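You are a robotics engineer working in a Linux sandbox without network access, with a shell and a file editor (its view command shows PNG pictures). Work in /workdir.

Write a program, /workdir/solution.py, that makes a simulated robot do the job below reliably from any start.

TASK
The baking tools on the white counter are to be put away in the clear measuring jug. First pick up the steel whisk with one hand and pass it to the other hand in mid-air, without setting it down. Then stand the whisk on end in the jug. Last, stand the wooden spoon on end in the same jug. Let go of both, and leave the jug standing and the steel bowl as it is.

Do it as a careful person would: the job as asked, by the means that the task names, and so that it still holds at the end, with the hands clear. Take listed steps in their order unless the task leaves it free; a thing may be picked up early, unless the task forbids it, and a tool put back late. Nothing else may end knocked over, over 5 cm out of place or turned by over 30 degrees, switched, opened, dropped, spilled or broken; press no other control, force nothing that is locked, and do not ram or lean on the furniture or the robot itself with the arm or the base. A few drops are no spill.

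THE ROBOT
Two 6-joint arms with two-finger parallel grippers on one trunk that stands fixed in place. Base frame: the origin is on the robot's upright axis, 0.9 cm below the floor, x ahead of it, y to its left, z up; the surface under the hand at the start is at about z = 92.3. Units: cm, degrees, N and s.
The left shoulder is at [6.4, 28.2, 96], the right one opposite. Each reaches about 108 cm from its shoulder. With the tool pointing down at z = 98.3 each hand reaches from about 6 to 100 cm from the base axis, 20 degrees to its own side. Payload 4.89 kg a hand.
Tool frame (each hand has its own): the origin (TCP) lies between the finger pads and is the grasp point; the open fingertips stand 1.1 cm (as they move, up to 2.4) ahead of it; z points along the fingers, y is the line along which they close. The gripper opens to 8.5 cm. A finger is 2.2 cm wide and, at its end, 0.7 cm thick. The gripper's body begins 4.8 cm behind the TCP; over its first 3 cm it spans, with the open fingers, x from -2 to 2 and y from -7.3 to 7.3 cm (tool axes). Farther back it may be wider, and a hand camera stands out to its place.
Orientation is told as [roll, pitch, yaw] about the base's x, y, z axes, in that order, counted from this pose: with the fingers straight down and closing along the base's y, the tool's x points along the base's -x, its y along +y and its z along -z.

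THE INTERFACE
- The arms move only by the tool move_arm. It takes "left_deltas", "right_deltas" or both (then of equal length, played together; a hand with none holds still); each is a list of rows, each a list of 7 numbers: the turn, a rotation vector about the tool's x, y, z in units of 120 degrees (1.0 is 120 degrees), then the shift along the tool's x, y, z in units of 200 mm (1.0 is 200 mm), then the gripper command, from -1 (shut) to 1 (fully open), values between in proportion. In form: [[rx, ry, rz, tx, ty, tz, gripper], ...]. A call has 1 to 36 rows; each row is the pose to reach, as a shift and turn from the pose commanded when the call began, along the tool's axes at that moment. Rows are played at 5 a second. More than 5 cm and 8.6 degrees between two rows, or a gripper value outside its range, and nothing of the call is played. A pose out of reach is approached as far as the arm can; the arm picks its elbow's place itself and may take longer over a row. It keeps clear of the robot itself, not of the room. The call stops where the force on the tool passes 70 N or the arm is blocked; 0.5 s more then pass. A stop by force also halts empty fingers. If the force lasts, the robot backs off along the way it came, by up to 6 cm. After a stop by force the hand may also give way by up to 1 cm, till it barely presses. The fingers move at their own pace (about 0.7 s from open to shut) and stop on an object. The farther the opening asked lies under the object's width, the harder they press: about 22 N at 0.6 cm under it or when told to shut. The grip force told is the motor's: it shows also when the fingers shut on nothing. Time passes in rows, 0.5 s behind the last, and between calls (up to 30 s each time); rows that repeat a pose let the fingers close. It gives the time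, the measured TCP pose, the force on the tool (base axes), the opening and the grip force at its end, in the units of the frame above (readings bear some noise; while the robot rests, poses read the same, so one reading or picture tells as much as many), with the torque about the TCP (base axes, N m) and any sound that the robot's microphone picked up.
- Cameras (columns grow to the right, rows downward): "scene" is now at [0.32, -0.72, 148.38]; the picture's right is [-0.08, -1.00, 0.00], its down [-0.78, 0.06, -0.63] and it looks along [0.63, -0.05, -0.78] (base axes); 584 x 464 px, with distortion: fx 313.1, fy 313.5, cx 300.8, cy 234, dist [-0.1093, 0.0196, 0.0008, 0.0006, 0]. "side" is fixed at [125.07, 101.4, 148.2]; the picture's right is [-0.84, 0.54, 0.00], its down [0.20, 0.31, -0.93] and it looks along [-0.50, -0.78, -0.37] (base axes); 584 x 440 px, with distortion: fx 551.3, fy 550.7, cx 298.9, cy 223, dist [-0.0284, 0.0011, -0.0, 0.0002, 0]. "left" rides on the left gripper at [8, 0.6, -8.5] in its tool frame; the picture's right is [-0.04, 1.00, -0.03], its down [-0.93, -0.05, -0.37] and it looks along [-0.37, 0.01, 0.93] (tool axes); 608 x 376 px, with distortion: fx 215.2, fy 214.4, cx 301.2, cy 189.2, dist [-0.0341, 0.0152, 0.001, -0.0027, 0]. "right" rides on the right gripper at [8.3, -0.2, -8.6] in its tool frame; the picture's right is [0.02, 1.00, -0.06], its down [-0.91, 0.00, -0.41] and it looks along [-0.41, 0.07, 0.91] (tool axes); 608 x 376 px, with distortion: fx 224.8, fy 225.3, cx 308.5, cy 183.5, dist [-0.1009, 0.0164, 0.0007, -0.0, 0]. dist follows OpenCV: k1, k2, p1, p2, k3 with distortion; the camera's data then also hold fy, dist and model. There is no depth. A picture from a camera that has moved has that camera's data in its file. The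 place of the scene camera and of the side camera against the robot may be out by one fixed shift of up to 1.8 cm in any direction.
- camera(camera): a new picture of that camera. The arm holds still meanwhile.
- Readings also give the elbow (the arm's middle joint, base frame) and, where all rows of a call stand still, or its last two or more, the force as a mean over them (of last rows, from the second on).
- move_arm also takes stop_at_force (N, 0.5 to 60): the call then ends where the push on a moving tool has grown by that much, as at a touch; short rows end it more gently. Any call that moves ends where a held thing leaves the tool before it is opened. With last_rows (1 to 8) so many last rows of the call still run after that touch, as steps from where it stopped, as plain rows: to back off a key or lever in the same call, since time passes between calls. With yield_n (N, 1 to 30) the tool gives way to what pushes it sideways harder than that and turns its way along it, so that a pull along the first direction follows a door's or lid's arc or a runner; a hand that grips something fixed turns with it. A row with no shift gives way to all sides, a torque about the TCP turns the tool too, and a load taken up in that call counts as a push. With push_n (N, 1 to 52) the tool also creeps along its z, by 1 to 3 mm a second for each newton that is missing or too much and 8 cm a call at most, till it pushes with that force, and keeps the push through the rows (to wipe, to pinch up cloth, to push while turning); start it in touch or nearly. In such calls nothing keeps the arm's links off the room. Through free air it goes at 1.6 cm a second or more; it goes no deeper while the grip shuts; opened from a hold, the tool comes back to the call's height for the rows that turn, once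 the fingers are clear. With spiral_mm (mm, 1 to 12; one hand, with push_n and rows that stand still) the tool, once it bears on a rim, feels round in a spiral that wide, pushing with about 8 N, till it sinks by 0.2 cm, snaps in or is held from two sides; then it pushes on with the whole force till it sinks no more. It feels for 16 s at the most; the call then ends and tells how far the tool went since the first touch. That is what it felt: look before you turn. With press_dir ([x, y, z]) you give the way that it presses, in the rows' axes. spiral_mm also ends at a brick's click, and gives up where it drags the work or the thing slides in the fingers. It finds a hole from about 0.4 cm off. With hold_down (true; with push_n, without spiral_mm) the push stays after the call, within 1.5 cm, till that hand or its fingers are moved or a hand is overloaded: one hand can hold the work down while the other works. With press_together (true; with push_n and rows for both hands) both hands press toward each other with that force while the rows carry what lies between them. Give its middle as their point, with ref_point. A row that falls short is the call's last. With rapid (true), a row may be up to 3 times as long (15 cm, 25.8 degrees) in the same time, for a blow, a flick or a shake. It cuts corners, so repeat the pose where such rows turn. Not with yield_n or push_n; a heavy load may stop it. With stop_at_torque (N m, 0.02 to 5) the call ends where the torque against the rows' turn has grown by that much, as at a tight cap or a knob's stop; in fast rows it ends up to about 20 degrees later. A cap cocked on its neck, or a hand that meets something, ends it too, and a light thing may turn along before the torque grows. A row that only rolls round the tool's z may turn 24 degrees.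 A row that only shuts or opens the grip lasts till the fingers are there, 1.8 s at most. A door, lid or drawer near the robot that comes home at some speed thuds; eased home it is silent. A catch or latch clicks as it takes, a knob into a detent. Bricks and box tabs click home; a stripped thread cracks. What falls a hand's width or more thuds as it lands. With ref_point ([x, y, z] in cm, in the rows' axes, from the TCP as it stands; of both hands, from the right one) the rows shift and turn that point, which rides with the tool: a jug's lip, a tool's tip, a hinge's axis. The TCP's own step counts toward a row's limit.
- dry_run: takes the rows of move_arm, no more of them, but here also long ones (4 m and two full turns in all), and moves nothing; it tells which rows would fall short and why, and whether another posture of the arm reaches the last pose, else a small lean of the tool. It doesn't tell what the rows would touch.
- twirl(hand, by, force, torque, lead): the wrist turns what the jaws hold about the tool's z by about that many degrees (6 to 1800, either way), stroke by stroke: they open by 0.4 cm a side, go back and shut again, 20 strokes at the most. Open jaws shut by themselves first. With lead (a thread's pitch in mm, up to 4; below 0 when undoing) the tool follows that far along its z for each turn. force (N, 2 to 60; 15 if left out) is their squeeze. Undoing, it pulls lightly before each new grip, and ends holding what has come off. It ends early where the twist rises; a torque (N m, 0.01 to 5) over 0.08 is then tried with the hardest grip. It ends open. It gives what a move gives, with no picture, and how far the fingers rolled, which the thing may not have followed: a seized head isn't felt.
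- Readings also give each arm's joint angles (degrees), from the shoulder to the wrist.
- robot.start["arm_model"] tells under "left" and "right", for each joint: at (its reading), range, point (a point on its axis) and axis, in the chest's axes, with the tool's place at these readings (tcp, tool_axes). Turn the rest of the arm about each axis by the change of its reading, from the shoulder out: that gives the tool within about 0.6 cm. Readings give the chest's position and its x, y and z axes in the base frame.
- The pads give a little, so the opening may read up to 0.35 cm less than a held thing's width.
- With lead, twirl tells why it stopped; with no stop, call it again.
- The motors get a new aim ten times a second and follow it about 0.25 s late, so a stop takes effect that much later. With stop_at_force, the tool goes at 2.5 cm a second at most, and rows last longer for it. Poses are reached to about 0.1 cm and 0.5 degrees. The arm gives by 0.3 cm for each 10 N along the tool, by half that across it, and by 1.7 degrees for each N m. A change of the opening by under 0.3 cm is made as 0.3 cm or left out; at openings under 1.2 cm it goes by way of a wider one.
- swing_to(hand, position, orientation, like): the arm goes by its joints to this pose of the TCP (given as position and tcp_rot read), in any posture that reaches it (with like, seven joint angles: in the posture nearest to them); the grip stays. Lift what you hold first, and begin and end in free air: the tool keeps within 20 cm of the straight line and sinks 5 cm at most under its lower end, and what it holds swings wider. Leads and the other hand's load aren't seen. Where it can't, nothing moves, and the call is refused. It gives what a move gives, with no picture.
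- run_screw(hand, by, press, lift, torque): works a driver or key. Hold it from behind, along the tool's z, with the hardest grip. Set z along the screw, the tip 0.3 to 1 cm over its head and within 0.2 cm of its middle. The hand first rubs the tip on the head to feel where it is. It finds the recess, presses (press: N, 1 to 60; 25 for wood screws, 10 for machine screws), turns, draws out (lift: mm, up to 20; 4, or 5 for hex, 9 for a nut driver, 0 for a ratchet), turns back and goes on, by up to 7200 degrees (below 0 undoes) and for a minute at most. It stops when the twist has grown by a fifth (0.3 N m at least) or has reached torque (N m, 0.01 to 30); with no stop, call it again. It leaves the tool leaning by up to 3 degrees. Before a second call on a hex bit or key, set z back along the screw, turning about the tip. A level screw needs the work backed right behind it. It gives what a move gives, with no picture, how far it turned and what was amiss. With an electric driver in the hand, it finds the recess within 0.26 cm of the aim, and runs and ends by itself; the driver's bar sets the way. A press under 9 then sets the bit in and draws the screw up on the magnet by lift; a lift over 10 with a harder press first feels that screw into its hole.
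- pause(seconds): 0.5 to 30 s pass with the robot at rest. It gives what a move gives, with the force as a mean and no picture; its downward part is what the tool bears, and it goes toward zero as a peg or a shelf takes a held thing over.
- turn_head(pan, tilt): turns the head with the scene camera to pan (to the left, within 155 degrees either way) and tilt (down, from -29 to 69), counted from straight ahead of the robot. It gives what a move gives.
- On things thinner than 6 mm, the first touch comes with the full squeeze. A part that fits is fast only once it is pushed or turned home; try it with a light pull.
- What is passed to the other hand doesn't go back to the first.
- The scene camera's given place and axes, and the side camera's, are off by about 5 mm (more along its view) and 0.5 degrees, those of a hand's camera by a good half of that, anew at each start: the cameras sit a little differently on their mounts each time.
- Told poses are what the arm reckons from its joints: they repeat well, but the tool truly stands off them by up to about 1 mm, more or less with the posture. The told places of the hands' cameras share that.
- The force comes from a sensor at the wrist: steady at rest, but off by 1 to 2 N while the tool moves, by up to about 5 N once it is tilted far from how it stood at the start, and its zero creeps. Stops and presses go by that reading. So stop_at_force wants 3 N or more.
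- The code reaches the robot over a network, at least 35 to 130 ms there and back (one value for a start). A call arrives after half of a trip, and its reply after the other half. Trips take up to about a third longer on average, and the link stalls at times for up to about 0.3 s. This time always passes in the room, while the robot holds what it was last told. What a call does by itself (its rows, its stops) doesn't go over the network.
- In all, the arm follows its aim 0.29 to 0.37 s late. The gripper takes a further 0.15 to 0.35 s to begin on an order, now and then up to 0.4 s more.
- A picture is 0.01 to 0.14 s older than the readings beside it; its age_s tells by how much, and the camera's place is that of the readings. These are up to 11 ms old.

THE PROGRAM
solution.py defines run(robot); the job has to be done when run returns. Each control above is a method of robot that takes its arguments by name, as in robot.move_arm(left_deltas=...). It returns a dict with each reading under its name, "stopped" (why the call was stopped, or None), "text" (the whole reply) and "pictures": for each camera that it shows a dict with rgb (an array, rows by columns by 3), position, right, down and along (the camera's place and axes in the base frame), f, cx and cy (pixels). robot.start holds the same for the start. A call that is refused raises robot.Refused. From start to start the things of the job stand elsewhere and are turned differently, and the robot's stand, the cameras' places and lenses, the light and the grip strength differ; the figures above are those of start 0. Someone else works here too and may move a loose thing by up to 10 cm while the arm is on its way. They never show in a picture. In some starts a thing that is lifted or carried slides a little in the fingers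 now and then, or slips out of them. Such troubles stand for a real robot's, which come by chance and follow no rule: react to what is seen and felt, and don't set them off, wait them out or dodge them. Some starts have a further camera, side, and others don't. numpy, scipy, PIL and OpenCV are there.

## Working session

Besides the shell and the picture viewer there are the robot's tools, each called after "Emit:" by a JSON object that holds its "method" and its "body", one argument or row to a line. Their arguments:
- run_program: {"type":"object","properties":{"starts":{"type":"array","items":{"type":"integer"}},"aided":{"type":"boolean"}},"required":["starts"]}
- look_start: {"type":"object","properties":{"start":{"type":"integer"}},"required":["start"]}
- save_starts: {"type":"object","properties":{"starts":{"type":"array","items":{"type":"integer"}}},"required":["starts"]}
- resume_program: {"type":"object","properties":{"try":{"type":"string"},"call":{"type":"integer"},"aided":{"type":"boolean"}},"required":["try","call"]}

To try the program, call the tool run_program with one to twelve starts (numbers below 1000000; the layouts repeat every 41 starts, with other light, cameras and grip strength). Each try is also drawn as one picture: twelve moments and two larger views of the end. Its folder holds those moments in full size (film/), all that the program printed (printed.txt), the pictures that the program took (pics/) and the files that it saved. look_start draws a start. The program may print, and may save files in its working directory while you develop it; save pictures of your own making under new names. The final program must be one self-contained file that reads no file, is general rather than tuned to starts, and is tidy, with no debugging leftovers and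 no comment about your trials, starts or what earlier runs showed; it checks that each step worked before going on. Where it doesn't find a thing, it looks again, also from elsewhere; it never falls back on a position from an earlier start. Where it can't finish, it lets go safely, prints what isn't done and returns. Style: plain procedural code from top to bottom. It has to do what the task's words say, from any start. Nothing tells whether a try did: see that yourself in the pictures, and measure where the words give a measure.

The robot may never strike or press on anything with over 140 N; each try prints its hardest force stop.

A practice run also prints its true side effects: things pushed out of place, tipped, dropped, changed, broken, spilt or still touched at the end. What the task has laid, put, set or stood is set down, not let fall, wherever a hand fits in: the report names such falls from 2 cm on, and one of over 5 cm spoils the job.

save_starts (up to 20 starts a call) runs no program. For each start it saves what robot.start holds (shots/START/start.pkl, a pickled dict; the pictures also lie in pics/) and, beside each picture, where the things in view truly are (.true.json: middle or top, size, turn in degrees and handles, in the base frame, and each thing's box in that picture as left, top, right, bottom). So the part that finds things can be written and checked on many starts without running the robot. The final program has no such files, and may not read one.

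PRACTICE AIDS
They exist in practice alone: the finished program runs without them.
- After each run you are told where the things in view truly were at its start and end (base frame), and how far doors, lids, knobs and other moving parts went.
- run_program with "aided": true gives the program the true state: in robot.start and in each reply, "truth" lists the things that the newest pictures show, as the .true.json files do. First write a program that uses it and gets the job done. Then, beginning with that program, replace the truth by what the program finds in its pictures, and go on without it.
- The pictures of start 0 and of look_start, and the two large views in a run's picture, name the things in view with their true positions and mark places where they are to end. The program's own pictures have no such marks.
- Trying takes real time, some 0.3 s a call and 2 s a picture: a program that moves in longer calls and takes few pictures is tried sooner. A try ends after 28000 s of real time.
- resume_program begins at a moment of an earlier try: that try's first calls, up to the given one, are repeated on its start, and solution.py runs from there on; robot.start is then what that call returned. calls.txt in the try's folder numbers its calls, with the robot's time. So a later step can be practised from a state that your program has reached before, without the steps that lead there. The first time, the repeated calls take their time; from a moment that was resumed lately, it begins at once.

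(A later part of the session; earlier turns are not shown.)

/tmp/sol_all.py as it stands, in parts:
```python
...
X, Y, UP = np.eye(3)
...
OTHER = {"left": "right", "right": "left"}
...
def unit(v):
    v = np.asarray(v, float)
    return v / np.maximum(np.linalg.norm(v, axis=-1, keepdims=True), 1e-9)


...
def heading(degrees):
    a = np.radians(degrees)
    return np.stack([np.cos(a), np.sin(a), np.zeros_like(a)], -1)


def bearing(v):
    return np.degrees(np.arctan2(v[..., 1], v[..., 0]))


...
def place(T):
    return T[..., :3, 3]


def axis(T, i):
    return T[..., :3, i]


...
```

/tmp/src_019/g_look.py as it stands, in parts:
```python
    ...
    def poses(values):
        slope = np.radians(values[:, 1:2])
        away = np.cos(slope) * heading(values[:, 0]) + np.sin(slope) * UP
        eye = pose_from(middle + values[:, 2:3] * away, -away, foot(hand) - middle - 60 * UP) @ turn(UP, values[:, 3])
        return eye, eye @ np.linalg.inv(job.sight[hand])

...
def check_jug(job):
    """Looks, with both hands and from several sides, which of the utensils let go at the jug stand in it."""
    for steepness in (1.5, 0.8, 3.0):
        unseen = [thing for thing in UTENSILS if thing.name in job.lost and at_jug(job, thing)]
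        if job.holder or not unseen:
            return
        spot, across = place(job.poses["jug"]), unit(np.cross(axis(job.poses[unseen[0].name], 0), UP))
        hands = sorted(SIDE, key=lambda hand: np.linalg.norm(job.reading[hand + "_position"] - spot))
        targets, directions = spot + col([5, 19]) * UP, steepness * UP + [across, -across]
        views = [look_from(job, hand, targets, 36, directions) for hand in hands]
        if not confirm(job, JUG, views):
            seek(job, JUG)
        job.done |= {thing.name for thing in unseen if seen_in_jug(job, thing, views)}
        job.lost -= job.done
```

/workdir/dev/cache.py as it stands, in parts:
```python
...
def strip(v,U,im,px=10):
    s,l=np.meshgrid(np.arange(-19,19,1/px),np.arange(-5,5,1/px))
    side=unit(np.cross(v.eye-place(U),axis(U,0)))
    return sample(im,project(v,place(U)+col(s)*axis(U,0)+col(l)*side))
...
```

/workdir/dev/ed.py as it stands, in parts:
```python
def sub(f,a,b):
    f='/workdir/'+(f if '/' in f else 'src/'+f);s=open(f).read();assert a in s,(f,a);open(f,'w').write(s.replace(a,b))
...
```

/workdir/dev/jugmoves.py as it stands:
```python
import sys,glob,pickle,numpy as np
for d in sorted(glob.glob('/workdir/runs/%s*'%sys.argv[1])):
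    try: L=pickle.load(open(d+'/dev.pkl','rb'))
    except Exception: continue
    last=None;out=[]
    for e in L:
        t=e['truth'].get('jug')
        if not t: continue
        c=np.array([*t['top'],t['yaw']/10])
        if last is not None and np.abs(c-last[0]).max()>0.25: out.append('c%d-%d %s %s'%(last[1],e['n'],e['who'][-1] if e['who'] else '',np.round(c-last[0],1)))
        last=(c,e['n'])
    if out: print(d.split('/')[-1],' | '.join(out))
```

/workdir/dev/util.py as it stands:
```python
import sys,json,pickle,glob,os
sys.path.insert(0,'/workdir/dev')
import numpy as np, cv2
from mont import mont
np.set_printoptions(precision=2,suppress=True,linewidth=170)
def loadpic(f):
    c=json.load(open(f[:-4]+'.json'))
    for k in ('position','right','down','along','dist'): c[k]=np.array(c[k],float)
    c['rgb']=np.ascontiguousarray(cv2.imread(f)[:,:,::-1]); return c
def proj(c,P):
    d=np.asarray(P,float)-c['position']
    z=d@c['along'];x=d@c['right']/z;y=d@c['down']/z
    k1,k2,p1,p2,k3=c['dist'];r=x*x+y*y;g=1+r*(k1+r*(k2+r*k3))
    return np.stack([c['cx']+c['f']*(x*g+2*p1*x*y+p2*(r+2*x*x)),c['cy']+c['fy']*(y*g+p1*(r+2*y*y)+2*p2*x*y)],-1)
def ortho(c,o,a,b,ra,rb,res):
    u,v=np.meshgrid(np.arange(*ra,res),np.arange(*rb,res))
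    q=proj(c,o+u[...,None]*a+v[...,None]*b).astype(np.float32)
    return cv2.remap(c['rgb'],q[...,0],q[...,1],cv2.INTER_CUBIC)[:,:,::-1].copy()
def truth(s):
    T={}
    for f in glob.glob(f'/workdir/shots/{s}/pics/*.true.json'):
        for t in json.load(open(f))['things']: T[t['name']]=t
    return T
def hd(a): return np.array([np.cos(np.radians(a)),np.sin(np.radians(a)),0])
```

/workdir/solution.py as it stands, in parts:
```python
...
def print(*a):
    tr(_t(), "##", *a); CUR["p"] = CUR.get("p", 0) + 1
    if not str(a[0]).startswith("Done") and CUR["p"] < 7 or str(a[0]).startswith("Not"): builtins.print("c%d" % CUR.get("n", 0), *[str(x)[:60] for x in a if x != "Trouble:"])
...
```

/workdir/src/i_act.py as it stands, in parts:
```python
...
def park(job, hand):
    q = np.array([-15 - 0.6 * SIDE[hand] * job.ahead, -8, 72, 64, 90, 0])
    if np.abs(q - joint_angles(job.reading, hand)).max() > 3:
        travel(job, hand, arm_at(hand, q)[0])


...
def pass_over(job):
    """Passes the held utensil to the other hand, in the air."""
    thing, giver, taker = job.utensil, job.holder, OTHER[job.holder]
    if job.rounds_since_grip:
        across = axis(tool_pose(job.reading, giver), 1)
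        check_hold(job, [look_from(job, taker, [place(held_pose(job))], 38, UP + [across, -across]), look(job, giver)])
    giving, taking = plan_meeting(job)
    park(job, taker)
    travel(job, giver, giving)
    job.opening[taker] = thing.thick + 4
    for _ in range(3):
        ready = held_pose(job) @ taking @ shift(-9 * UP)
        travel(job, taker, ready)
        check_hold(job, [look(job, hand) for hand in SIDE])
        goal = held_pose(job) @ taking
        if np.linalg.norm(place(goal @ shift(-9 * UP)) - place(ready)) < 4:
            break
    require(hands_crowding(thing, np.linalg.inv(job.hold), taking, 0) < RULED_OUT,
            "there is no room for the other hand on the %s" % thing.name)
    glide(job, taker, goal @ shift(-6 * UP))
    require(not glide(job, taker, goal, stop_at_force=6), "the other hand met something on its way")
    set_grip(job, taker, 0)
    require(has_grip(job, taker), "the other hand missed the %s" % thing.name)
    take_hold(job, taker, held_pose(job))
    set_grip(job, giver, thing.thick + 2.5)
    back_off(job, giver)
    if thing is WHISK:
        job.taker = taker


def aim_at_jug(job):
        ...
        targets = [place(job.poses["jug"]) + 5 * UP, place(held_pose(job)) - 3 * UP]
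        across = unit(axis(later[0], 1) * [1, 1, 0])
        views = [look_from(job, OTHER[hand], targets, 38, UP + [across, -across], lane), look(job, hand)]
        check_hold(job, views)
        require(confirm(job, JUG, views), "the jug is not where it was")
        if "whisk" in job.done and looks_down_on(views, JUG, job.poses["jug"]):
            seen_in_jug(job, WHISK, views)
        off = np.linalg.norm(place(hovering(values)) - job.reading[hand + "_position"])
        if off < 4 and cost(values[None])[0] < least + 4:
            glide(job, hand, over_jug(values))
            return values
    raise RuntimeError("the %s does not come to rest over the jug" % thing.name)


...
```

```bash
cd /workdir; cat > /tmp/e.py <<'E'
from ed import *
sub('g_look.py','''    for steepness in (1.5, 0.8, 3.0):
''','''    for steepness, aside in ((1.5, 90), (0.8, 30), (2.5, 150)):
''')
sub('g_look.py','''        spot, across = place(job.poses["jug"]), unit(np.cross(axis(job.poses[unseen[0].name], 0), UP))
''','''        spot, across = place(job.poses["jug"]), heading(bearing(axis(job.poses[unseen[0].name], 0)) + aside)
''')
sub('i_act.py','''    for _ in range(3):
        park(job, OTHER[hand])
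''','''    for leeway in (4, 10, 25):
        park(job, OTHER[hand])
''')
sub('i_act.py','least + 4:','least + leeway:')
E
PYTHONPATH=dev python3 /tmp/e.py; awk 'length>120' src/*.py; OMP_NUM_THREADS=1 python3 dev/jugmoves.py 020 | cut -c1-200; OMP_NUM_THREADS=1 python3 dev/evalhold.py 2>&1 | tail -3 | cut -c1-200; grep -h "hold after" runs/020*/trace.txt | awk '{for(i=1;i<=NF;i++) if($i=="errC") printf "%s %s %s %s | ",substr($7,1,1),$(i+1),$(i+2),$(i+3)}'; bash dev/build.sh dev
```

```text
020_start236 c120-124 stand_in_jug [ 0.  -0.3  0.  -0.2]
020_start250 c114-120 check_jug [-0.3 -0.2  0.   0.4]
020_start253 c65-71 check_jug [-0.2  0.1  0.   0.3]
020_start256 c115-121 check_jug [ 0.  -0.2  0.   0.3]
    with Pool(2) as p: O=sum(p.map(one,sorted(glob.glob('/workdir/runs/%s*/dev.pkl'%sys.argv[1]))),[])
                                                                                    ~~~~~~~~^^^
IndexError: list index out of range
w [0.8 -0.4 -0.7] | w [-0.1 -0.6 -0.5] | s [0.3 0. -0.3] | s [0.1 -0.2 -0.1] | w [-0.2 -0.4 0.1] | w [-0.3 -0.6 -0.4] | s [0.4 0. 0.2] | s [-0.7 0. -0.5] | w [0.5 -0. -0.6] | w [-0.2 -0. -0.8] | s [-0.2 0. 0.] | w [-1. -0. -0.6] | w [-0.2 -0.5 -0.8] | s [-0.3 0. -0.1] | s [0.1 0.2 -0.2] | w [-0.4 -0. -0.5] | w [0.3 0.1 -0.8] | s [-0.2 0. -0.1] | s [-0.4 -0.3 -0.2] | w [0.1 -0.2 -0.4] | w [0.4 -0.2 -0.8] | s [-0.4 -0. 0.1] | s [1. -0.2 -0.1] | s [0.7 -0.1 -0.1] | w [0.3 -0.1 -0.3] | w [-0.9 -0.3 -0.8] | s [0.2 0. 0.3] | s [0.4 -0.3 -0.1] | w [0.1 -0. -0.6] | w [0.5 -0.1 -0.7] | s [-0.4 -0. -0.5] | s [0.3 0. -0.3] | w [0.5 -0.1 -0.5] | w [0.8 0.1 -0.8] | s [0.1 0. -0.1] | s [0.6 0.3 -0.1] | s [0.5 0.2 -0.1] | s [0.7 0.3 -0.1] | s [0.5 0.2 -0.1] | w [0.6 -0.1 -0.7] | w [-0.2 0.5 -0.8] | s [-0.1 0. -0.1] | s [0.1 -0.5 -0.1] | 1554 solution.py
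```

Emit:
{"method": "run_program", "body": {
  "starts": [254,257,259,260,261,262,263,264,265,266],
  "aided": true
}}

```text
start 254: the program ran to its end; ended at 233 s after 114 calls; force stops 0; side effects: none; picture: runs/021_start254/film.png
truly, at the start (base frame, cm): whisk middle [57.6, -19.2, 94.5], turned -70.0 degrees; jug top [97.8, 26.6, 92.3], turned 128.0 degrees; wooden spoon middle [76.1, 0.7, 92.7], turned -176.0 degrees; snowflake ornament middle [66.7, 17.3, 100.0], turned 155.0 degrees
truly, at the end (base frame, cm): whisk middle [94.1, 26.4, 104.7], turned -11.0 degrees; jug top [97.8, 26.6, 92.3], turned 128.0 degrees; wooden spoon middle [94.1, 30.0, 106.6], turned -16.0 degrees; snowflake ornament middle [66.7, 17.3, 100.0], turned 155.0 degrees
truly, parts that move: top peninsula drawer slides from 0 (shut) to 380 (open) mm: 0 at the start, 0 to 0 on the way, 0 at the end

start 257: the program ran to its end; ended at 255 s after 124 calls; force stops 0; side effects: none; picture: runs/021_start257/film.png
truly, at the start (base frame, cm): whisk middle [53.5, -21.9, 94.4], turned 97.0 degrees; jug top [98.3, 17.6, 92.2], turned 42.0 degrees; wooden spoon middle [76.7, 0.2, 92.6], turned 151.0 degrees; tomato ketchup bottle flip lid middle [70.0, -18.9, 111.8], turned to -0.0 degrees (shut 0.0, open 150.0); tomato ketchup bottle middle [70.0, -18.9, 101.5], turned -169.0 degrees; can of kidney beans middle [72.1, -40.4, 97.3], turned 65.0 degrees
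truly, at the end (base frame, cm): whisk middle [94.7, 17.3, 104.6], turned -11.0 degrees; jug top [98.4, 17.6, 92.2], turned 42.0 degrees; wooden spoon middle [94.1, 20.2, 106.3], turned -7.0 degrees; tomato ketchup bottle flip lid middle [70.0, -18.9, 111.8], turned to -0.0 degrees (shut 0.0, open 150.0); can of kidney beans middle [72.1, -40.4, 97.3], turned 65.0 degrees
truly, parts that move: tomato ketchup bottle flip lid turns from 0 (shut) to 150 (open) degrees: -0 at the start, -0 to -0 on the way, -0 at the end; top peninsula drawer slides from 0 (shut) to 380 (open) mm: 56.5 at the start, 56.5 to 56.5 on the way, 56.5 at the end; middle peninsula drawer slides from 0 (shut) to 380 (open) mm: 0 at the start, 0 to 0 on the way, 0 at the end
c39 the whisk is not where it was

start 259: the program ran to its end; ended at 326 s after 155 calls; force stops 0; side effects: none; picture: runs/021_start259/film.png
truly, at the start (base frame, cm): whisk middle [53.3, -2.8, 94.5], turned 38.0 degrees; jug top [82.9, 13.2, 92.2], turned 136.0 degrees; wooden spoon middle [79.0, -12.3, 92.6], turned -129.0 degrees
truly, at the end (base frame, cm): whisk middle [80.6, 10.7, 104.7], turned 50.0 degrees; jug top [82.8, 13.1, 92.2], turned 136.0 degrees; wooden spoon middle [79.0, 15.7, 105.7], turned 107.0 degrees
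truly, parts that move: top peninsula drawer slides from 0 (shut) to 380 (open) mm: 0 at the start, 0 to 0 on the way, 0 at the end; middle peninsula drawer slides from 0 (shut) to 380 (open) mm: 0 at the start, 0 to 0 on the way, 0 at the end
c39 the whisk is not where it was
c49 the whisk is not where it was
c109 the spoon slipped out of the fingers

start 260: the program ran to its end; ended at 204 s after 104 calls; force stops 0; side effects: none; picture: runs/021_start260/film.png
truly, at the start (base frame, cm): whisk middle [54.2, -27.5, 93.3], turned 135.0 degrees; jug top [94.0, 9.7, 91.1], turned -16.0 degrees; wooden spoon middle [61.6, -23.1, 91.5], turned 133.0 degrees
truly, at the end (base frame, cm): whisk middle [91.9, 12.1, 103.6], turned -52.0 degrees; jug top [94.1, 9.7, 91.1], turned -16.0 degrees; wooden spoon middle [97.3, 6.4, 104.5], turned 97.0 degrees
truly, parts that move: top peninsula drawer slides from 0 (shut) to 380 (open) mm: 0 at the start, 0 to 0 on the way, 0 at the end

start 261: the program ran to its end; ended at 258 s after 130 calls; force stops 0; side effects: none; picture: runs/021_start261/film.png
truly, at the start (base frame, cm): whisk middle [64.5, 4.0, 93.7], turned -145.0 degrees; jug top [96.2, 8.3, 91.4], turned -68.0 degrees; wooden spoon middle [81.8, -15.3, 91.8], turned -143.0 degrees; gingerbread ornament middle [59.2, -32.7, 98.5], turned 139.0 degrees; snowflake ornament middle [83.0, -45.2, 99.6], turned -179.0 degrees
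truly, at the end (base frame, cm): whisk middle [93.4, 10.4, 103.9], turned -24.0 degrees; jug top [96.3, 8.3, 91.4], turned -68.0 degrees; wooden spoon middle [93.2, 5.0, 104.7], turned -97.0 degrees; gingerbread ornament middle [59.2, -32.7, 98.5], turned 139.0 degrees
truly, parts that move: top peninsula drawer slides from 0 (shut) to 380 (open) mm: 0 at the start, 0 to 0 on the way, 0 at the end
c77 the spoon is not where it was

start 262: the program ran to its end; ended at 242 s after 115 calls; force stops 0; side effects: none; picture: runs/021_start262/film.png
truly, at the start (base frame, cm): whisk middle [91.5, -23.7, 93.1], turned 40.0 degrees; jug top [79.9, 26.2, 90.9], turned 90.0 degrees; wooden spoon middle [96.4, 4.2, 91.2], turned -127.0 degrees; pasta box middle [70.8, 9.3, 100.0], turned 86.0 degrees; measuring jug middle [79.9, 27.6, 97.7], turned 90.0 degrees; can of soup middle [72.7, -7.4, 96.0], turned -131.0 degrees
truly, at the end (base frame, cm): whisk middle [81.2, 28.7, 103.5], turned -114.0 degrees; jug top [79.9, 26.1, 90.9], turned 90.0 degrees; wooden spoon middle [75.6, 23.7, 104.9], turned 67.0 degrees
truly, parts that move: top peninsula drawer slides from 0 (shut) to 380 (open) mm: 0 at the start, 0 to 0 on the way, 0 at the end

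start 263: the program ran to its end; ended at 210 s after 106 calls; force stops 0; side effects: none; picture: runs/021_start263/film.png
truly, at the start (base frame, cm): whisk middle [55.4, -0.5, 95.0], turned -145.0 degrees; jug top [92.6, 5.7, 92.8], turned 17.0 degrees; wooden spoon middle [73.4, -19.4, 93.1], turned 41.0 degrees; cereal box middle [78.2, -49.8, 106.9], turned 46.0 degrees; measuring jug middle [94.0, 6.1, 99.6], turned 17.0 degrees
truly, at the end (base frame, cm): whisk middle [89.8, 7.7, 105.3], turned -49.0 degrees; jug top [92.5, 5.6, 92.8], turned 16.0 degrees; wooden spoon middle [94.5, 1.6, 105.9], turned 84.0 degrees; cereal box middle [78.2, -49.8, 106.9], turned 46.0 degrees
truly, parts that move: top peninsula drawer slides from 0 (shut) to 380 (open) mm: 0 at the start, 0 to 0 on the way, 0 at the end

start 264: the program ran to its end; ended at 232 s after 118 calls; force stops 0; side effects: none; picture: runs/021_start264/film.png
truly, at the start (base frame, cm): whisk middle [62.7, -13.7, 93.5], turned -100.0 degrees; jug top [87.3, 18.8, 91.3], turned -49.0 degrees; wooden spoon middle [88.3, -27.5, 91.6], turned -147.0 degrees
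truly, at the end (base frame, cm): whisk middle [83.9, 21.6, 103.1], turned -46.0 degrees; jug top [87.3, 18.9, 91.3], turned -48.0 degrees; wooden spoon middle [85.0, 23.8, 105.3], turned -38.0 degrees
truly, parts that move: top peninsula drawer slides from 0 (shut) to 380 (open) mm: 0 at the start, 0 to 0 on the way, 0 at the end

start 265: the program ran to its end; ended at 250 s after 124 calls; force stops 0; side effects: none; picture: runs/021_start265/film.png
truly, at the start (base frame, cm): whisk middle [47.0, -15.5, 93.7], turned -170.0 degrees; jug top [92.6, 12.2, 91.5], turned -176.0 degrees; wooden spoon middle [87.9, -21.0, 91.9], turned -179.0 degrees; tumbler middle [77.7, -34.1, 95.7], turned -139.0 degrees
truly, at the end (base frame, cm): whisk middle [90.6, 14.9, 104.2], turned -79.0 degrees; jug top [92.4, 12.1, 91.5], turned -178.0 degrees; wooden spoon middle [94.2, 8.1, 104.3], turned -91.0 degrees
truly, parts that move: top peninsula drawer slides from 0 (shut) to 380 (open) mm: 0 at the start, 0 to 0 on the way, 0 at the end
c39 the whisk is not where it was

start 266: the program ran to its end; ended at 264 s after 125 calls; force stops 0; side effects: none; picture: runs/021_start266/film.png
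truly, at the start (base frame, cm): whisk middle [72.1, -4.1, 94.7], turned 51.0 degrees; jug top [94.0, 26.2, 92.5], turned -34.0 degrees; wooden spoon middle [90.4, -3.8, 92.9], turned -167.0 degrees; lid middle [61.9, -31.4, 102.0], turned 7.0 degrees; strawberry jam jar middle [61.9, -31.4, 97.2], turned 7.0 degrees
truly, at the end (base frame, cm): whisk middle [90.9, 28.1, 104.9], turned -49.0 degrees; jug top [94.0, 26.1, 92.5], turned -34.0 degrees; wooden spoon middle [97.8, 24.1, 105.5], turned -56.0 degrees; lid middle [61.9, -31.4, 102.0], turned 7.0 degrees; strawberry jam jar middle [61.9, -31.4, 97.2], turned 7.0 degrees
truly, parts that move: top peninsula drawer slides from 0 (shut) to 380 (open) mm: 0 at the start, 0 to 0 on the way, 0 at the end; middle peninsula drawer slides from 0 (shut) to 380 (open) mm: 0 at the start, 0 to 0 on the way, 0 at the end
c47 the whisk slipped out of the fingers
```

```bash
cd /workdir; OMP_NUM_THREADS=1 python3 dev/jugmoves.py 021 | cut -c1-200; bash dev/build.sh final; cp solution.py dev/final_v2.py; awk 'length>120' solution.py; grep -n -i -E "truth|pickle|open\(|debug|trial|start [0-9]|run [0-9]|TODO" solution.py; python3 - <<'E'
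import ast,collections,re
s=open('solution.py').read();t=ast.parse(s)
loads=collections.Counter(n.id for n in ast.walk(t) if isinstance(n,ast.Name) and isinstance(n.ctx,ast.Load))
top=[n.name for n in t.body if isinstance(n,ast.FunctionDef)]+[x.id for n in t.body if isinstance(n,ast.Assign) for tg in n.targets for x in ast.walk(tg) if isinstance(x,ast.Name)]
print('unused top',[n for n in top if not loads[n]])
for f in ast.walk(t):
    if isinstance(f,ast.FunctionDef):
        L={n.id for n in ast.walk(f) if isinstance(n,ast.Name) and isinstance(n.ctx,ast.Load)}
        S={n.id for n in ast.walk(f) if isinstance(n,ast.Name) and isinstance(n.ctx,ast.Store)}|{a.arg for a in f.args.args}
        if S-L-{'_'}: print(f.name,S-L-{'_'})
print([l for l in s.split('\n') if '#' in l and '-----' not in l]); print([l.strip() for l in s.split('\n') if 'print(' in l])
E
sed -n 60,123p src/a_kin.py; cat src/b_body.py src/d_map.py
```

```text
1473 solution.py
unused top ['run']
['# The left arm; the right one is its mirror image.']
['print("Trouble:", trouble)', 'print("Done: the %s stands in the jug." % thing.name)', 'print("Not done: the %s does not stand in the jug." % thing.name)']
    return pose_from(v, UP, X)


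def turn(axis, degrees):
    v = unit(axis) * col(np.radians(degrees))
    R = Rotation.from_rotvec(v.reshape(-1, 3)).as_matrix().reshape(v.shape + (3,))
    return pose_from(np.zeros(3), R[..., 2], R[..., 0])


def place(T):
    return T[..., :3, 3]


def axis(T, i):
    return T[..., :3, i]


def carry(T, points):
    return points @ np.swapaxes(T[..., :3, :3], -1, -2) + place(T)[..., None, :]


def grid(*ranges):
    return [g.ravel() for g in np.meshgrid(*ranges, indexing="ij")]


def foot(hand):
    return ARM_FOOT * [1, SIDE[hand], 1]


def joints_for(hand, T):
    """Joint angles (elbow up) for tool poses; NaN where a pose is out of reach."""
    mirror = np.array([1, SIDE[hand], 1])
    x, z = axis(T, 0) * mirror, axis(T, 2) * mirror
    wrist = place(T) * mirror - HAND_LENGTH * z - ARM_FOOT
    with np.errstate(invalid="ignore"):
        swing = bearing(wrist) + np.degrees(np.arcsin(WRIST_OFFSET / np.hypot(wrist[..., 0], wrist[..., 1])))
        out, across = heading(swing), heading(swing + 90)
        pitch = np.arctan2(-dot(z, out), -z[..., 2])
        link = col(np.cos(pitch)) * out - col(np.sin(pitch)) * UP
        end = wrist - WRIST_LINK * link
        a, b = dot(end, out), end[..., 2]
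        bend = np.arccos((a * a + b * b - UPPER_ARM ** 2 - FOREARM ** 2) / (2 * UPPER_ARM * FOREARM))
        lean = np.arctan2(a, b) - np.arctan2(FOREARM * np.sin(bend), UPPER_ARM + FOREARM * np.cos(bend))
        roll = np.arctan2(dot(x, np.cross(z, link)), -dot(x, link))
        q = np.degrees(np.stack([-np.radians(swing), lean, bend, lean + bend - pitch,
                                 np.arccos(-dot(z, across)), roll], -1))
    return np.where(((q > JOINT_LOW) & (q < JOINT_HIGH)).all(-1, keepdims=True), q, np.nan)


def arm_at(hand, q):
    """Tool poses for joint angles, and the corners of the arm from the shoulder to the wrist."""
    out, across = heading(-q[..., 0]), heading(90 - q[..., 0])
    lean, bend, nod, tilt, roll = (col(np.radians(q[..., i])) for i in range(1, 6))
    pitch = lean + bend - nod
    link = np.cos(pitch) * out - np.sin(pitch) * UP
    z = -np.cos(tilt) * across - np.sin(tilt) * (np.sin(pitch) * out + np.cos(pitch) * UP)
    x = np.sin(roll) * np.cross(z, link) - np.cos(roll) * link
    elbow = ARM_FOOT + UPPER_ARM * (np.sin(lean) * out + np.cos(lean) * UP)
    end = elbow + FOREARM * (np.sin(lean + bend) * out + np.cos(lean + bend) * UP)
    inward = -WRIST_OFFSET * across
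    wrist = end + inward + WRIST_LINK * link
    corners = np.stack([ARM_FOOT + inward, elbow + inward, elbow, end, end + inward, wrist], -2)
    mirror = np.array([1, SIDE[hand], 1])
    return pose_from((wrist + HAND_LENGTH * z) * mirror, z * mirror, x * mirror), corners * mirror


def hand_balls(opening):
    """Balls (x, y, z, radius) round a gripper and its camera, in the tool frame; the fingertips come first."""
    gap = opening / 2
    ahead = fingertips_ahead(opening)
    balls = [(0, s * (gap + 0.3), ahead - back, 1.1) for back in (1.0, 3.0) for s in (-1, 1)]
    balls += [(0, s * y, z, r) for s in (-1, 1)
              for y, z, r in ((gap + 1.2, ahead - 5.6, 2.0), (3.4 + 0.45 * gap, -7.0, 2.2), (4.6, -9.5, 2.2))]
    balls += [(0, 0, -8.0, 3.2), (8.6, 0, -9.8, 3.5), (4.8, 0, -12.5, 2.5)]
    balls += [(0, 0, -z, 4.5) for z in (12, 16, 20, 24.5)]
    return np.array(balls, float)


def fingertips_ahead(opening):
    return np.sqrt(5.7 ** 2 - (opening / 2 - 0.6) ** 2) - 3.3


def moved_balls(T, balls):
    points = carry(T, balls[:, :3])
    return np.concatenate([points, np.broadcast_to(balls[:, 3:], points.shape[:-1] + (1,))], -1)


def arm_balls(hand, q, opening):
    """Balls round the hand and the whole arm, in the base frame."""
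    T, corners = arm_at(hand, q)
    parts = [moved_balls(T, hand_balls(opening))]
    for link, steps, radius in ((0, np.linspace(0.4, 1, 5), 6.0), (1, [-0.1, 0.4, 0.8], 6.0),
                                (2, np.linspace(0.12, 1, 8), 4.5), (3, [-0.1, 0.35, 0.7], 4.5),
                                (4, [-0.15, 0.25, 0.65], 4.5)):
        a, b = corners[..., link, None, :], corners[..., link + 1, None, :]
        points = a + col(steps) * (b - a)
        parts.append(np.concatenate([points, np.full(points.shape[:-1] + (1,), radius)], -1))
    return np.concatenate(parts, -2)


def tool_pose(reading, hand):
    R = Rotation.from_euler("xyz", reading[hand + "_tcp_rot"], degrees=True).as_matrix()
    return pose_from(reading[hand + "_position"], -R[:, 2], -R[:, 0])


def joint_angles(reading, hand):
    return np.delete(reading[hand + "_joint angles"], 2)


# ---------------------------------------------------------------- the counter and what stands on it

def stereo_points(view, others):
    """Points in space for the textured pixels of a view, by sweeping level planes through its neighbours."""
    def pattern(v):
        small = cv2.pyrDown(v.grey + 0.5 * (v.colour[..., 2] - v.colour[..., 0]))
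        valid = cv2.erode(v.valid[::2, ::2], np.ones((5, 5)))
        detail = small - blur(small, 1.6)
        return detail / np.sqrt(blur(detail * detail, 2.0) + 0.008 ** 2) * valid, valid

    def window(image):
        return cv2.blur(image, (7, 7))

    half = np.diag([0.5, 0.5, 1.0])
    to_ray = np.linalg.inv(half @ view.matrix)
    own, own_valid = pattern(view)
    own_power = window(own * own)
    patterns = [pattern(v) for v in others]
    nearness = np.linspace(1 / 150, 1 / 14, 96)
    scores = []
    for near in nearness:
        first, second = np.zeros_like(own), np.zeros_like(own)
        for v, (image, _) in zip(others, patterns):
            warp = half @ v.matrix @ (np.eye(3) - near * np.outer(view.eye - v.eye, UP)) @ to_ray
            image = cv2.warpPerspective(image, warp, own.shape[::-1], flags=cv2.INTER_LINEAR | cv2.WARP_INVERSE_MAP)
            match = 2 * window(own * image) / (own_power + window(image * image) + 0.02)
            first, second = np.maximum(first, match), np.maximum(second, np.minimum(first, match))
        scores.append((first + second) / 2)
    scores = np.array(scores)
    best = scores.argmax(0)
    rows, cols = np.nonzero((scores.max(0) > 0.68) & (own_valid > 0) & (np.abs(own) > 0.25)
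                            & (best > 0) & (best < len(nearness) - 1))
    best, scores = best[rows, cols], scores[:, rows, cols]
    below, peak, above = (scores[best + k, np.arange(len(best))] for k in (-1, 0, 1))
    rival = np.where(np.abs(col(np.arange(len(nearness))) - best) > 3, scores, -1).max(0, initial=-1)
    level = best + 0.5 * (below - above) / (below - 2 * peak + above - 1e-6)
    rays = np.column_stack([cols, rows, np.ones(len(rows))]) @ to_ray.T
    keep = (peak - rival > 0.08) & (unit(rays)[:, 2] < -0.2)
    drop = 1 / np.interp(level[keep], np.arange(len(nearness)), nearness)
    return view.eye - rays[keep] * col(drop / rays[keep, 2])


def stereo_clouds(views):
    clouds = []
    for view in views:
        others = sorted((v for v in views if v.name == view.name and v is not view),
                        key=lambda v: np.linalg.norm(v.eye - view.eye))
        clouds.append(stereo_points(view, others[:4]))
    return clouds


def counter_level(views, clouds):
    """The height at which most points lie, as the mean over the two hand cameras."""
    edges = np.arange(80, 104, 0.1)
    levels = []
    for hand in SIDE:
        z = np.concatenate([cloud[:, 2] for view, cloud in zip(views, clouds) if view.name == hand])
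        levels.append(edges[ndimage.gaussian_filter1d(np.histogram(z, edges)[0] * 1.0, 3).argmax()] + 0.05)
    return float(np.mean(levels))


MAP_CORNER = np.array([10.0, -100.0])
MAP_SIZE = (130, 220, 64)


def height_map(clouds, level):
    """For each square cm of the counter, how high something stands on it."""
    votes = np.zeros(MAP_SIZE, np.uint8)
    hits = np.zeros(MAP_SIZE, np.uint8)
    for cloud in clouds:
        cells = np.round(cloud - [*MAP_CORNER, level]).astype(int)
        cells = cells[((cells >= [0, 0, 4]) & (cells < MAP_SIZE)).all(1)]
        seen = np.zeros(MAP_SIZE, np.uint8)
        seen[tuple(cells.T)] = 1
        hits += seen
        votes += ndimage.maximum_filter(seen, 3)
    return (((votes >= 3) & (hits >= 2)) * np.arange(MAP_SIZE[2])).max(-1).astype(np.float32)
```

Emit:
{"method": "run_program", "body": {
  "starts": [267,268,269,270,271,272,273,274,275,276]
}}

```text
start 267: the program ran to its end; ended at 258 s after 122 calls; force stops 0; side effects: none; picture: runs/022_start267/film.png
truly, at the start (base frame, cm): whisk middle [47.6, 35.0, 94.6], turned -19.0 degrees; jug top [51.7, 87.0, 92.4], turned -131.0 degrees; wooden spoon middle [43.5, 57.3, 92.8], turned 154.0 degrees
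truly, at the end (base frame, cm): whisk middle [54.7, 84.6, 104.6], turned 117.0 degrees; jug top [52.3, 87.7, 92.4], turned -137.0 degrees; wooden spoon middle [48.0, 89.3, 105.7], turned -56.0 degrees; mild mustard bottle middle [73.1, 53.0, 101.2], turned -91.0 degrees
truly, parts that move: top peninsula drawer slides from 0 (shut) to 380 (open) mm: 0 at the start, 0 to 0 on the way, 0 at the end; dishwasher start button slides from 0 (shut) to 2 (open) mm: -0 at the start, -0 to -0 on the way, -0 at the end
Trouble: the spoon did not come down on the jug's floor
Done: the whisk stands in the jug.
Done: the spoon stands in the jug.

start 268: the program ran to its end; ended at 659 s after 370 calls; force stops 0; side effects: none; picture: runs/022_start268/film.png
truly, at the start (base frame, cm): whisk middle [56.5, -3.0, 93.4], turned -151.0 degrees; jug top [88.4, 28.3, 91.2], turned 47.0 degrees; wooden spoon middle [88.2, -9.0, 91.5], turned 56.0 degrees; lid middle [85.5, 11.3, 101.1], turned -71.0 degrees; measuring jug middle [89.4, 29.4, 98.0], turned 47.0 degrees; can of soup middle [72.3, -9.5, 96.3], turned -62.0 degrees
truly, at the end (base frame, cm): whisk middle [84.9, 25.5, 102.9], turned 48.0 degrees; jug top [88.4, 28.3, 91.2], turned 47.0 degrees; wooden spoon middle [92.4, 30.3, 104.2], turned 60.0 degrees; bag of flour middle [71.4, -41.5, 100.3], turned 90.0 degrees
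truly, parts that move: top peninsula drawer slides from 0 (shut) to 380 (open) mm: 0 at the start, 0 to 0 on the way, 0 at the end; middle peninsula drawer slides from 0 (shut) to 380 (open) mm: 0 at the start, 0 to 0 on the way, 0 at the end; dishwasher start button slides from 0 (shut) to 2 (open) mm: -0 at the start, -0 to -0 on the way, -0 at the end
Trouble: the whisk is not to be seen
Trouble: the whisk is not to be seen
Trouble: the whisk is not to be seen
Trouble: the whisk is not to be seen
Trouble: the whisk is not to be seen
Trouble: the whisk is out of reach
Not done: the whisk does not stand in the jug.
Not done: the spoon does not stand in the jug.

start 269: the program ran to its end; ended at 280 s after 132 calls; force stops 0; side effects: peanut butter jar was pushed out of place; picture: runs/022_start269/film.png
truly, at the start (base frame, cm): whisk middle [78.6, 39.6, 93.1], turned -56.0 degrees; jug top [71.8, 76.4, 90.8], turned -19.0 degrees; wooden spoon middle [59.8, 60.0, 91.2], turned -175.0 degrees; gingerbread ornament middle [37.3, 77.0, 98.5], turned -83.0 degrees; lid middle [57.8, 33.6, 100.8], turned 7.0 degrees; measuring jug middle [73.2, 75.9, 97.7], turned -19.0 degrees; choc spread jar middle [57.8, 33.6, 95.9], turned 7.0 degrees
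truly, at the end (base frame, cm): whisk middle [67.5, 77.4, 102.4], turned -5.0 degrees; jug top [71.9, 76.4, 90.8], turned -18.0 degrees; wooden spoon middle [75.4, 73.7, 103.9], turned -4.0 degrees; lid middle [31.5, 35.5, 100.8], turned -19.0 degrees; gingerbread ornament middle [37.3, 77.0, 98.5], turned -83.0 degrees; choc spread jar middle [31.5, 35.5, 95.9], turned -19.0 degrees
truly, parts that move: top peninsula drawer slides from 0 (shut) to 380 (open) mm: 0 at the start, 0 to 0 on the way, 0 at the end; middle peninsula drawer slides from 0 (shut) to 380 (open) mm: 0 at the start, 0 to 0 on the way, 0 at the end
Done: the whisk stands in the jug.
Done: the spoon stands in the jug.

start 270: the program ran to its end; ended at 233 s after 114 calls; force stops 0; side effects: none; picture: runs/022_start270/film.png
truly, at the start (base frame, cm): whisk middle [44.5, -12.0, 95.0], turned 136.0 degrees; jug top [86.0, 26.2, 92.8], turned -115.0 degrees; wooden spoon middle [93.6, 7.7, 93.2], turned 30.0 degrees; measuring jug middle [85.4, 24.9, 99.6], turned -115.0 degrees
truly, at the end (base frame, cm): whisk middle [85.5, 29.1, 105.4], turned -87.0 degrees; jug top [86.0, 26.2, 92.8], turned -115.0 degrees; wooden spoon middle [88.6, 22.4, 106.1], turned 87.0 degrees
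truly, parts that move: top peninsula drawer slides from 0 (shut) to 380 (open) mm: 0 at the start, 0 to 0 on the way, 0 at the end
Trouble: the whisk is not where it was
Done: the whisk stands in the jug.
Done: the spoon stands in the jug.

start 271: the program ran to its end; ended at 246 s after 124 calls; force stops 0; side effects: none; picture: runs/022_start271/film.png
truly, at the start (base frame, cm): whisk middle [61.0, -27.0, 93.5], turned 145.0 degrees; jug top [88.1, 19.3, 91.2], turned -114.0 degrees; wooden spoon middle [71.3, 4.8, 91.6], turned 146.0 degrees; measuring jug middle [87.5, 17.9, 98.1], turned -114.0 degrees
truly, at the end (base frame, cm): whisk middle [89.4, 23.0, 103.3], turned -98.0 degrees; jug top [88.1, 19.3, 91.2], turned -114.0 degrees; wooden spoon middle [85.9, 15.5, 104.3], turned -90.0 degrees
truly, parts that move: top peninsula drawer slides from 0 (shut) to 380 (open) mm: 0 at the start, 0 to 0 on the way, 0 at the end; middle peninsula drawer slides from 0 (shut) to 380 (open) mm: 0 at the start, 0 to 0 on the way, 0 at the end
Trouble: the whisk is not where it was
Done: the whisk stands in the jug.
Done: the spoon stands in the jug.

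start 272: the program ran to its end; ended at 237 s after 115 calls; force stops 0; side effects: none; picture: runs/022_start272/film.png
truly, at the start (base frame, cm): whisk middle [59.6, -2.6, 93.9], turned 59.0 degrees; jug top [90.8, 19.4, 91.6], turned 121.0 degrees; wooden spoon middle [78.5, -16.9, 92.0], turned -141.0 degrees; measuring jug middle [90.0, 20.6, 98.5], turned 121.0 degrees
truly, at the end (base frame, cm): whisk middle [88.2, 16.9, 103.9], turned 43.0 degrees; jug top [90.8, 19.2, 91.6], turned 119.0 degrees; wooden spoon middle [87.6, 22.4, 105.0], turned 96.0 degrees
truly, parts that move: top peninsula drawer slides from 0 (shut) to 380 (open) mm: 48.3 at the start, 48.3 to 48.3 on the way, 48.3 at the end; dishwasher start button slides from 0 (shut) to 2 (open) mm: -0 at the start, -0 to -0 on the way, -0 at the end
Done: the whisk stands in the jug.
Done: the spoon stands in the jug.

start 273: the program ran to its end; ended at 239 s after 114 calls; force stops 0; side effects: none; picture: runs/022_start273/film.png
truly, at the start (base frame, cm): whisk middle [64.8, -9.9, 93.5], turned -41.0 degrees; jug top [77.2, 13.2, 91.3], turned -125.0 degrees; wooden spoon middle [83.5, -23.7, 91.7], turned 77.0 degrees; measuring jug middle [76.4, 12.0, 98.1], turned -125.0 degrees
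truly, at the end (base frame, cm): whisk middle [79.3, 15.2, 103.7], turned -119.0 degrees; jug top [76.8, 12.6, 91.3], turned -128.0 degrees; wooden spoon middle [74.4, 9.0, 104.2], turned -92.0 degrees
truly, parts that move: top peninsula drawer slides from 0 (shut) to 380 (open) mm: 0 at the start, 0 to 0 on the way, 0 at the end
Done: the whisk stands in the jug.
Done: the spoon stands in the jug.

start 274: the program ran to its end; ended at 243 s after 115 calls; force stops 0; side effects: none; picture: runs/022_start274/film.png
truly, at the start (base frame, cm): whisk middle [63.0, 1.0, 94.3], turned -129.0 degrees; jug top [88.7, 26.5, 92.0], turned 22.0 degrees; wooden spoon middle [74.8, -8.1, 92.4], turned -152.0 degrees; lid middle [71.2, -29.7, 103.7], turned 0.0 degrees; mayonnaise jar middle [71.2, -29.7, 97.9], turned 0.0 degrees; measuring jug middle [90.0, 27.0, 98.9], turned 22.0 degrees; tumbler middle [83.5, 9.0, 96.2], turned 114.0 degrees
truly, at the end (base frame, cm): whisk middle [88.8, 29.4, 104.7], turned -95.0 degrees; jug top [88.7, 26.5, 92.0], turned 22.0 degrees; wooden spoon middle [92.1, 23.4, 105.2], turned -76.0 degrees; lid middle [71.2, -29.7, 103.7], turned 0.0 degrees; mayonnaise jar middle [71.2, -29.7, 97.9], turned 0.0 degrees
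truly, parts that move: top peninsula drawer slides from 0 (shut) to 380 (open) mm: 65.2 at the start, 65.2 to 65.2 on the way, 65.2 at the end
Done: the whisk stands in the jug.
Done: the spoon stands in the jug.

start 275: the program ran to its end; ended at 295 s after 127 calls; force stops 0; side effects: none; picture: runs/022_start275/film.png
truly, at the start (base frame, cm): whisk middle [72.9, -41.6, 94.1], turned -66.0 degrees; jug top [87.6, 16.7, 91.9], turned 119.0 degrees; wooden spoon middle [89.1, -15.4, 92.3], turned -53.0 degrees; can of soup middle [75.2, -18.8, 97.0], turned -45.0 degrees
truly, at the end (base frame, cm): whisk middle [84.1, 17.4, 104.2], turned -7.0 degrees; jug top [87.6, 16.7, 91.9], turned 119.0 degrees; wooden spoon middle [91.5, 13.9, 105.2], turned 2.0 degrees
truly, parts that move: top peninsula drawer slides from 0 (shut) to 380 (open) mm: 0 at the start, 0 to 0 on the way, 0 at the end
Done: the whisk stands in the jug.
Done: the spoon stands in the jug.

start 276: the program ran to its end; ended at 248 s after 116 calls; force stops 0; side effects: none; picture: runs/022_start276/film.png
truly, at the start (base frame, cm): whisk middle [59.4, 2.5, 94.7], turned 51.0 degrees; jug top [103.2, 15.8, 92.5], turned 49.0 degrees; wooden spoon middle [73.3, -3.3, 92.8], turned -120.0 degrees
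truly, at the end (base frame, cm): whisk middle [98.4, 13.5, 105.4], turned -22.0 degrees; jug top [102.1, 13.9, 92.5], turned 40.0 degrees; wooden spoon middle [99.6, 17.2, 105.2], turned 148.0 degrees
truly, parts that move: top peninsula drawer slides from 0 (shut) to 380 (open) mm: 0 at the start, 0 to 0 on the way, 0 at the end
Done: the whisk stands in the jug.
Done: the spoon stands in the jug.
```

View /workdir/runs/022_start269/film.png

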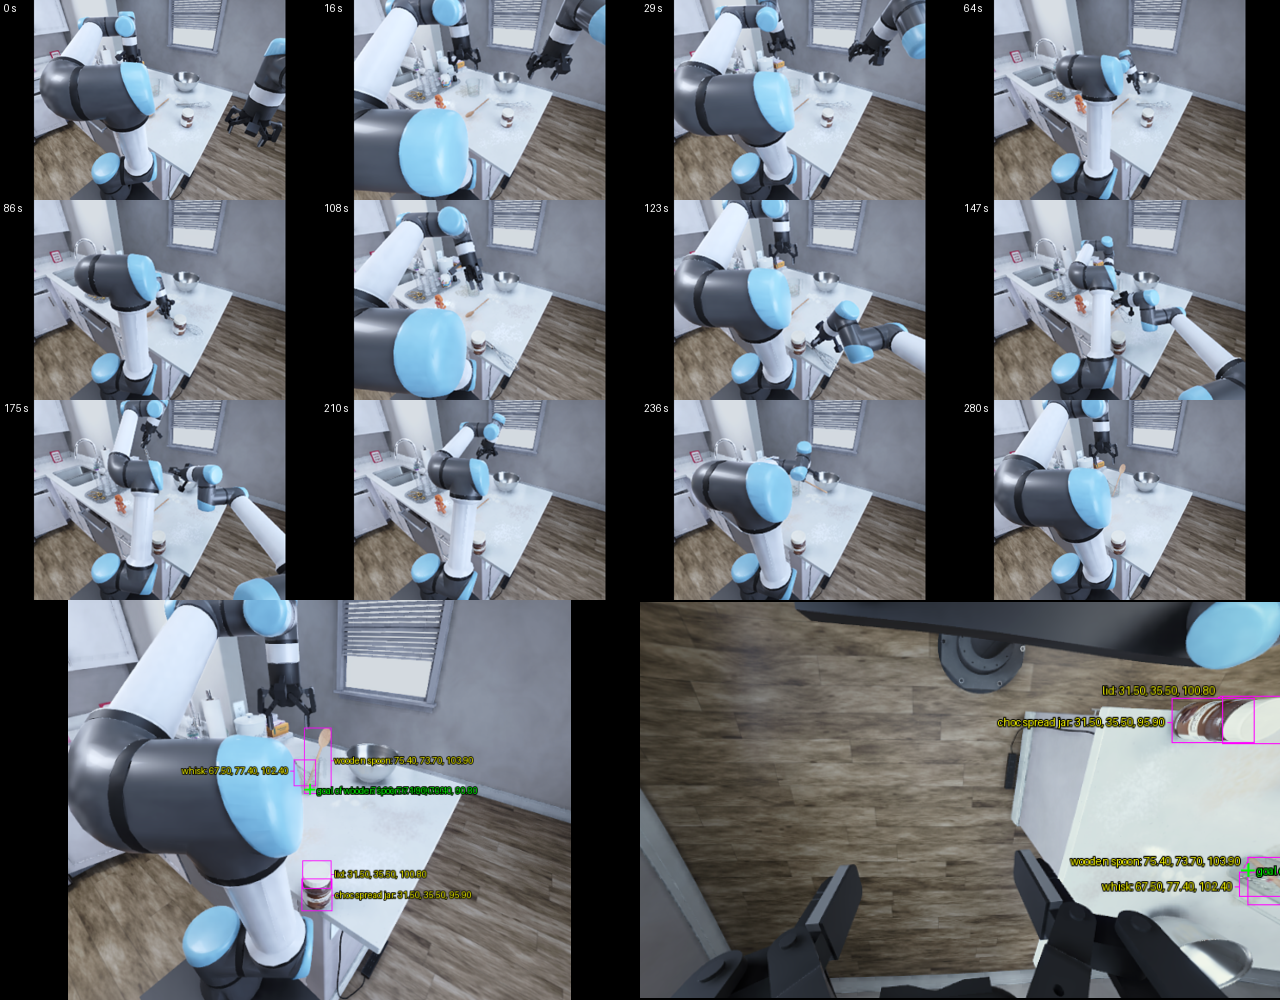

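```bash
cd /workdir; ls runs/022_start269 runs/022_start269/film; ls runs/022_start269/pics | grep png | tr '\n' ' '; sed -n 1,3p runs/022_start269/calls.txt | cut -c1-250; sed -n 36,62p runs/022_start269/calls.txt | cut -c1-130
```

```text
runs/022_start269:
calls.txt
film
film.png
pics
printed.txt
solution.py

runs/022_start269/film:
00_0s.png
01_16s.png
02_29s.png
03_64s.png
04_86s.png
05_108s.png
06_123s.png
07_147s.png
08_175s.png
09_210s.png
10_236s.png
11_280s.png
000_left.png 000_right.png 000_scene.png 000_side.png 005_left.png 007_right.png 009_left.png 012_right.png 014_left.png 016_right.png 019_left.png 021_right.png 023_left.png 025_right.png 028_left.png 030_right.png 032_left.png 034_right.png 037_left.png 039_right.png 045_left.png 047_left.png 050_left.png 052_left.png 061_left.png 073_left.png 075_left.png 079_right.png 082_right.png 090_right.png 096_left.png 097_right.png 109_right.png 110_left.png 115_right.png 122_left.png 124_right.png 128_left.png 130_left.png 138_left.png 144_right.png 145_left.png 150_right.png 157_left.png 159_right.png 1 1.5 s move_arm
2 3.1 s move_arm
3 5.7 s move_arm
36 49.5 s move_arm
37 52.2 s move_arm
38 52.3 s camera
39 54.4 s move_arm
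40 54.5 s camera
41 64.5 s move_arm
42 64.5 s camera
43 66.6 s move_arm
44 66.6 s camera
45 69.9 s move_arm
46 71.5 s move_arm
47 72.7 s move_arm
48 74.7 s move_arm
49 75.9 s move_arm
50 78.3 s move_arm
51 78.4 s camera
52 86.0 s move_arm
53 94.4 s move_arm
54 96.4 s move_arm
55 98.6 s move_arm
56 101.7 s move_arm
57 104.5 s move_arm
58 107.8 s move_arm
59 107.8 s camera
60 110.4 s move_arm
61 110.4 s camera
62 116.1 s move_arm
```

```bash
cd /workdir; cat dev/load.py dev/endpics.py; cat runs/022_start269/pics/005_left.json | cut -c1-600; ls dev data; ls data/* | head -20
```

```text
from util import *
def code():
    g={'__name__':'sol'}
    src=''.join(open(f).read() for f in sorted(glob.glob('/workdir/src/*.py')))
    open('/tmp/sol_all.py','w').write(src)
    exec(compile(src,'/tmp/sol_all.py','exec'),g); return g
G=code(); globals().update({k:v for k,v in G.items() if not k.startswith('__')})
def surveys():
    return sorted([d for d in glob.glob('/workdir/runs/*') if os.path.exists(d+'/log.pkl')],key=lambda d:int(d.split('start')[1]))
def survey_views(d):
    L=pickle.load(open(d+'/log.pkl','rb'))
    V=[make_view(c,r['pictures'][c],st) for tag,c,r,st in L[1:]]
    T=truth(int(d.split('start')[1])%41)
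    for _,_,r,_ in L:
        t=r['truth']
        for x in (t if isinstance(t,list) else t['things']): T[x['name']]=x
    return V,T,L
def show(v): return np.clip(np.exp(v.colour)*200,0,255).astype(np.uint8)[:,:,::-1].copy()
def draw(im,v,th,T,c=(0,0,255),k=1):
    for p in project(v,outline(th,T,v.eye)[1]):
        if abs(p).max()<3000: cv2.circle(im,tuple(np.round((p+.5)*k-.5).astype(int)),1,c,-1)
def crop(v,th,T,others=(),n=300,pad=1.25):
    p=project(v,outline(th,T,v.eye)[1]);p=p[np.abs(p).max(1)<3000];p=np.clip(p,0,v.valid.shape[::-1]);c=(p.max(0)+p.min(0))/2;r=max(20,np.ptp(p,axis=0).max()/2*pad);k=n/2/r
    im=cv2.warpAffine(show(v),np.array([[k,0,n/2-k*c[0]],[0,k,n/2-k*c[1]]]),(n,n),flags=cv2.INTER_CUBIC)
    for U,colr in others:
        for q in project(v,outline(th,U,v.eye)[1]):
            if abs(q).max()<3000: cv2.circle(im,tuple(np.round((q-c)*k+n/2).astype(int)),1,colr,-1)
    return im
import sys, glob, json, cv2, numpy as np
# endpics.py RUN x,y,z ... : close-ups of the jug in each try's last two pictures
tiles = []
for d, p in zip(sorted(glob.glob('/workdir/runs/%s_*' % sys.argv[1])), sys.argv[2:]):
    p = np.array(p.split(','), float) + [0, 0, 13]
    pair = []
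    for f in sorted(glob.glob(d + '/pics/*.png'))[-2:]:
        c = json.load(open(f[:-3] + 'json')); im = cv2.imread(f)
        q = np.array([c['right'], c['down'], c['along']]) @ (p - c['position'])
        u, v = c['f'] * q[0] / q[2] + c['cx'], c['f'] * q[1] / q[2] + c['cy']
        r = c['f'] * 20 / q[2]
        M = np.array([[140 / r, 0, 140 - u * 140 / r], [0, 140 / r, 140 - v * 140 / r]])
        t = cv2.warpAffine(im, M, (280, 280), flags=cv2.INTER_CUBIC)
        pair.append(cv2.putText(t, d.split('start')[1], (4, 18), 0, 0.6, (0, 0, 255), 2))
    tiles.append(np.vstack(pair))
while len(tiles) % 5: tiles.append(0 * tiles[0])
cv2.imwrite('/tmp/a.png', np.vstack([np.hstack(tiles[i:i + 5]) for i in range(0, len(tiles), 5)]))
{"position": [32.95, 34.76, 138.02], "right": [-0.6539, 0.7566, 0.0086], "down": [0.738, 0.6352, 0.2279], "along": [0.167, 0.1555, -0.9736], "f": 231.3, "cx": 298.9, "cy": 183.2, "fy": 232.1, "dist": [-0.0875, 0.0207, 0.0012, -0.0001, 0], "model": "radial", "age_s": 0.041}
data:
jobs

dev:
base.py
build.sh
cache.py
cands.py
ed.py
endpics.py
ends.py
evalfind.py
evalhold.py
fake.py
falsew.py
final_v1.py
final_v2.py
fsum.sh
gapsum.sh
injug.py
injug2.py
jugmoves.py
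jugpics.py
load.py
maps.py
mk.py
mkjobs.py
mont.py
pics.py
plotrun.py
profhold.py
slips.py
tryw.py
util.py
z_dev.py
zoom.py
0.pkl
1.pkl
10.pkl
11.pkl
12.pkl
13.pkl
14.pkl
15.pkl
16.pkl
17.pkl
18.pkl
19.pkl
2.pkl
20.pkl
21.pkl
22.pkl
23.pkl
24.pkl
25.pkl
26.pkl
```

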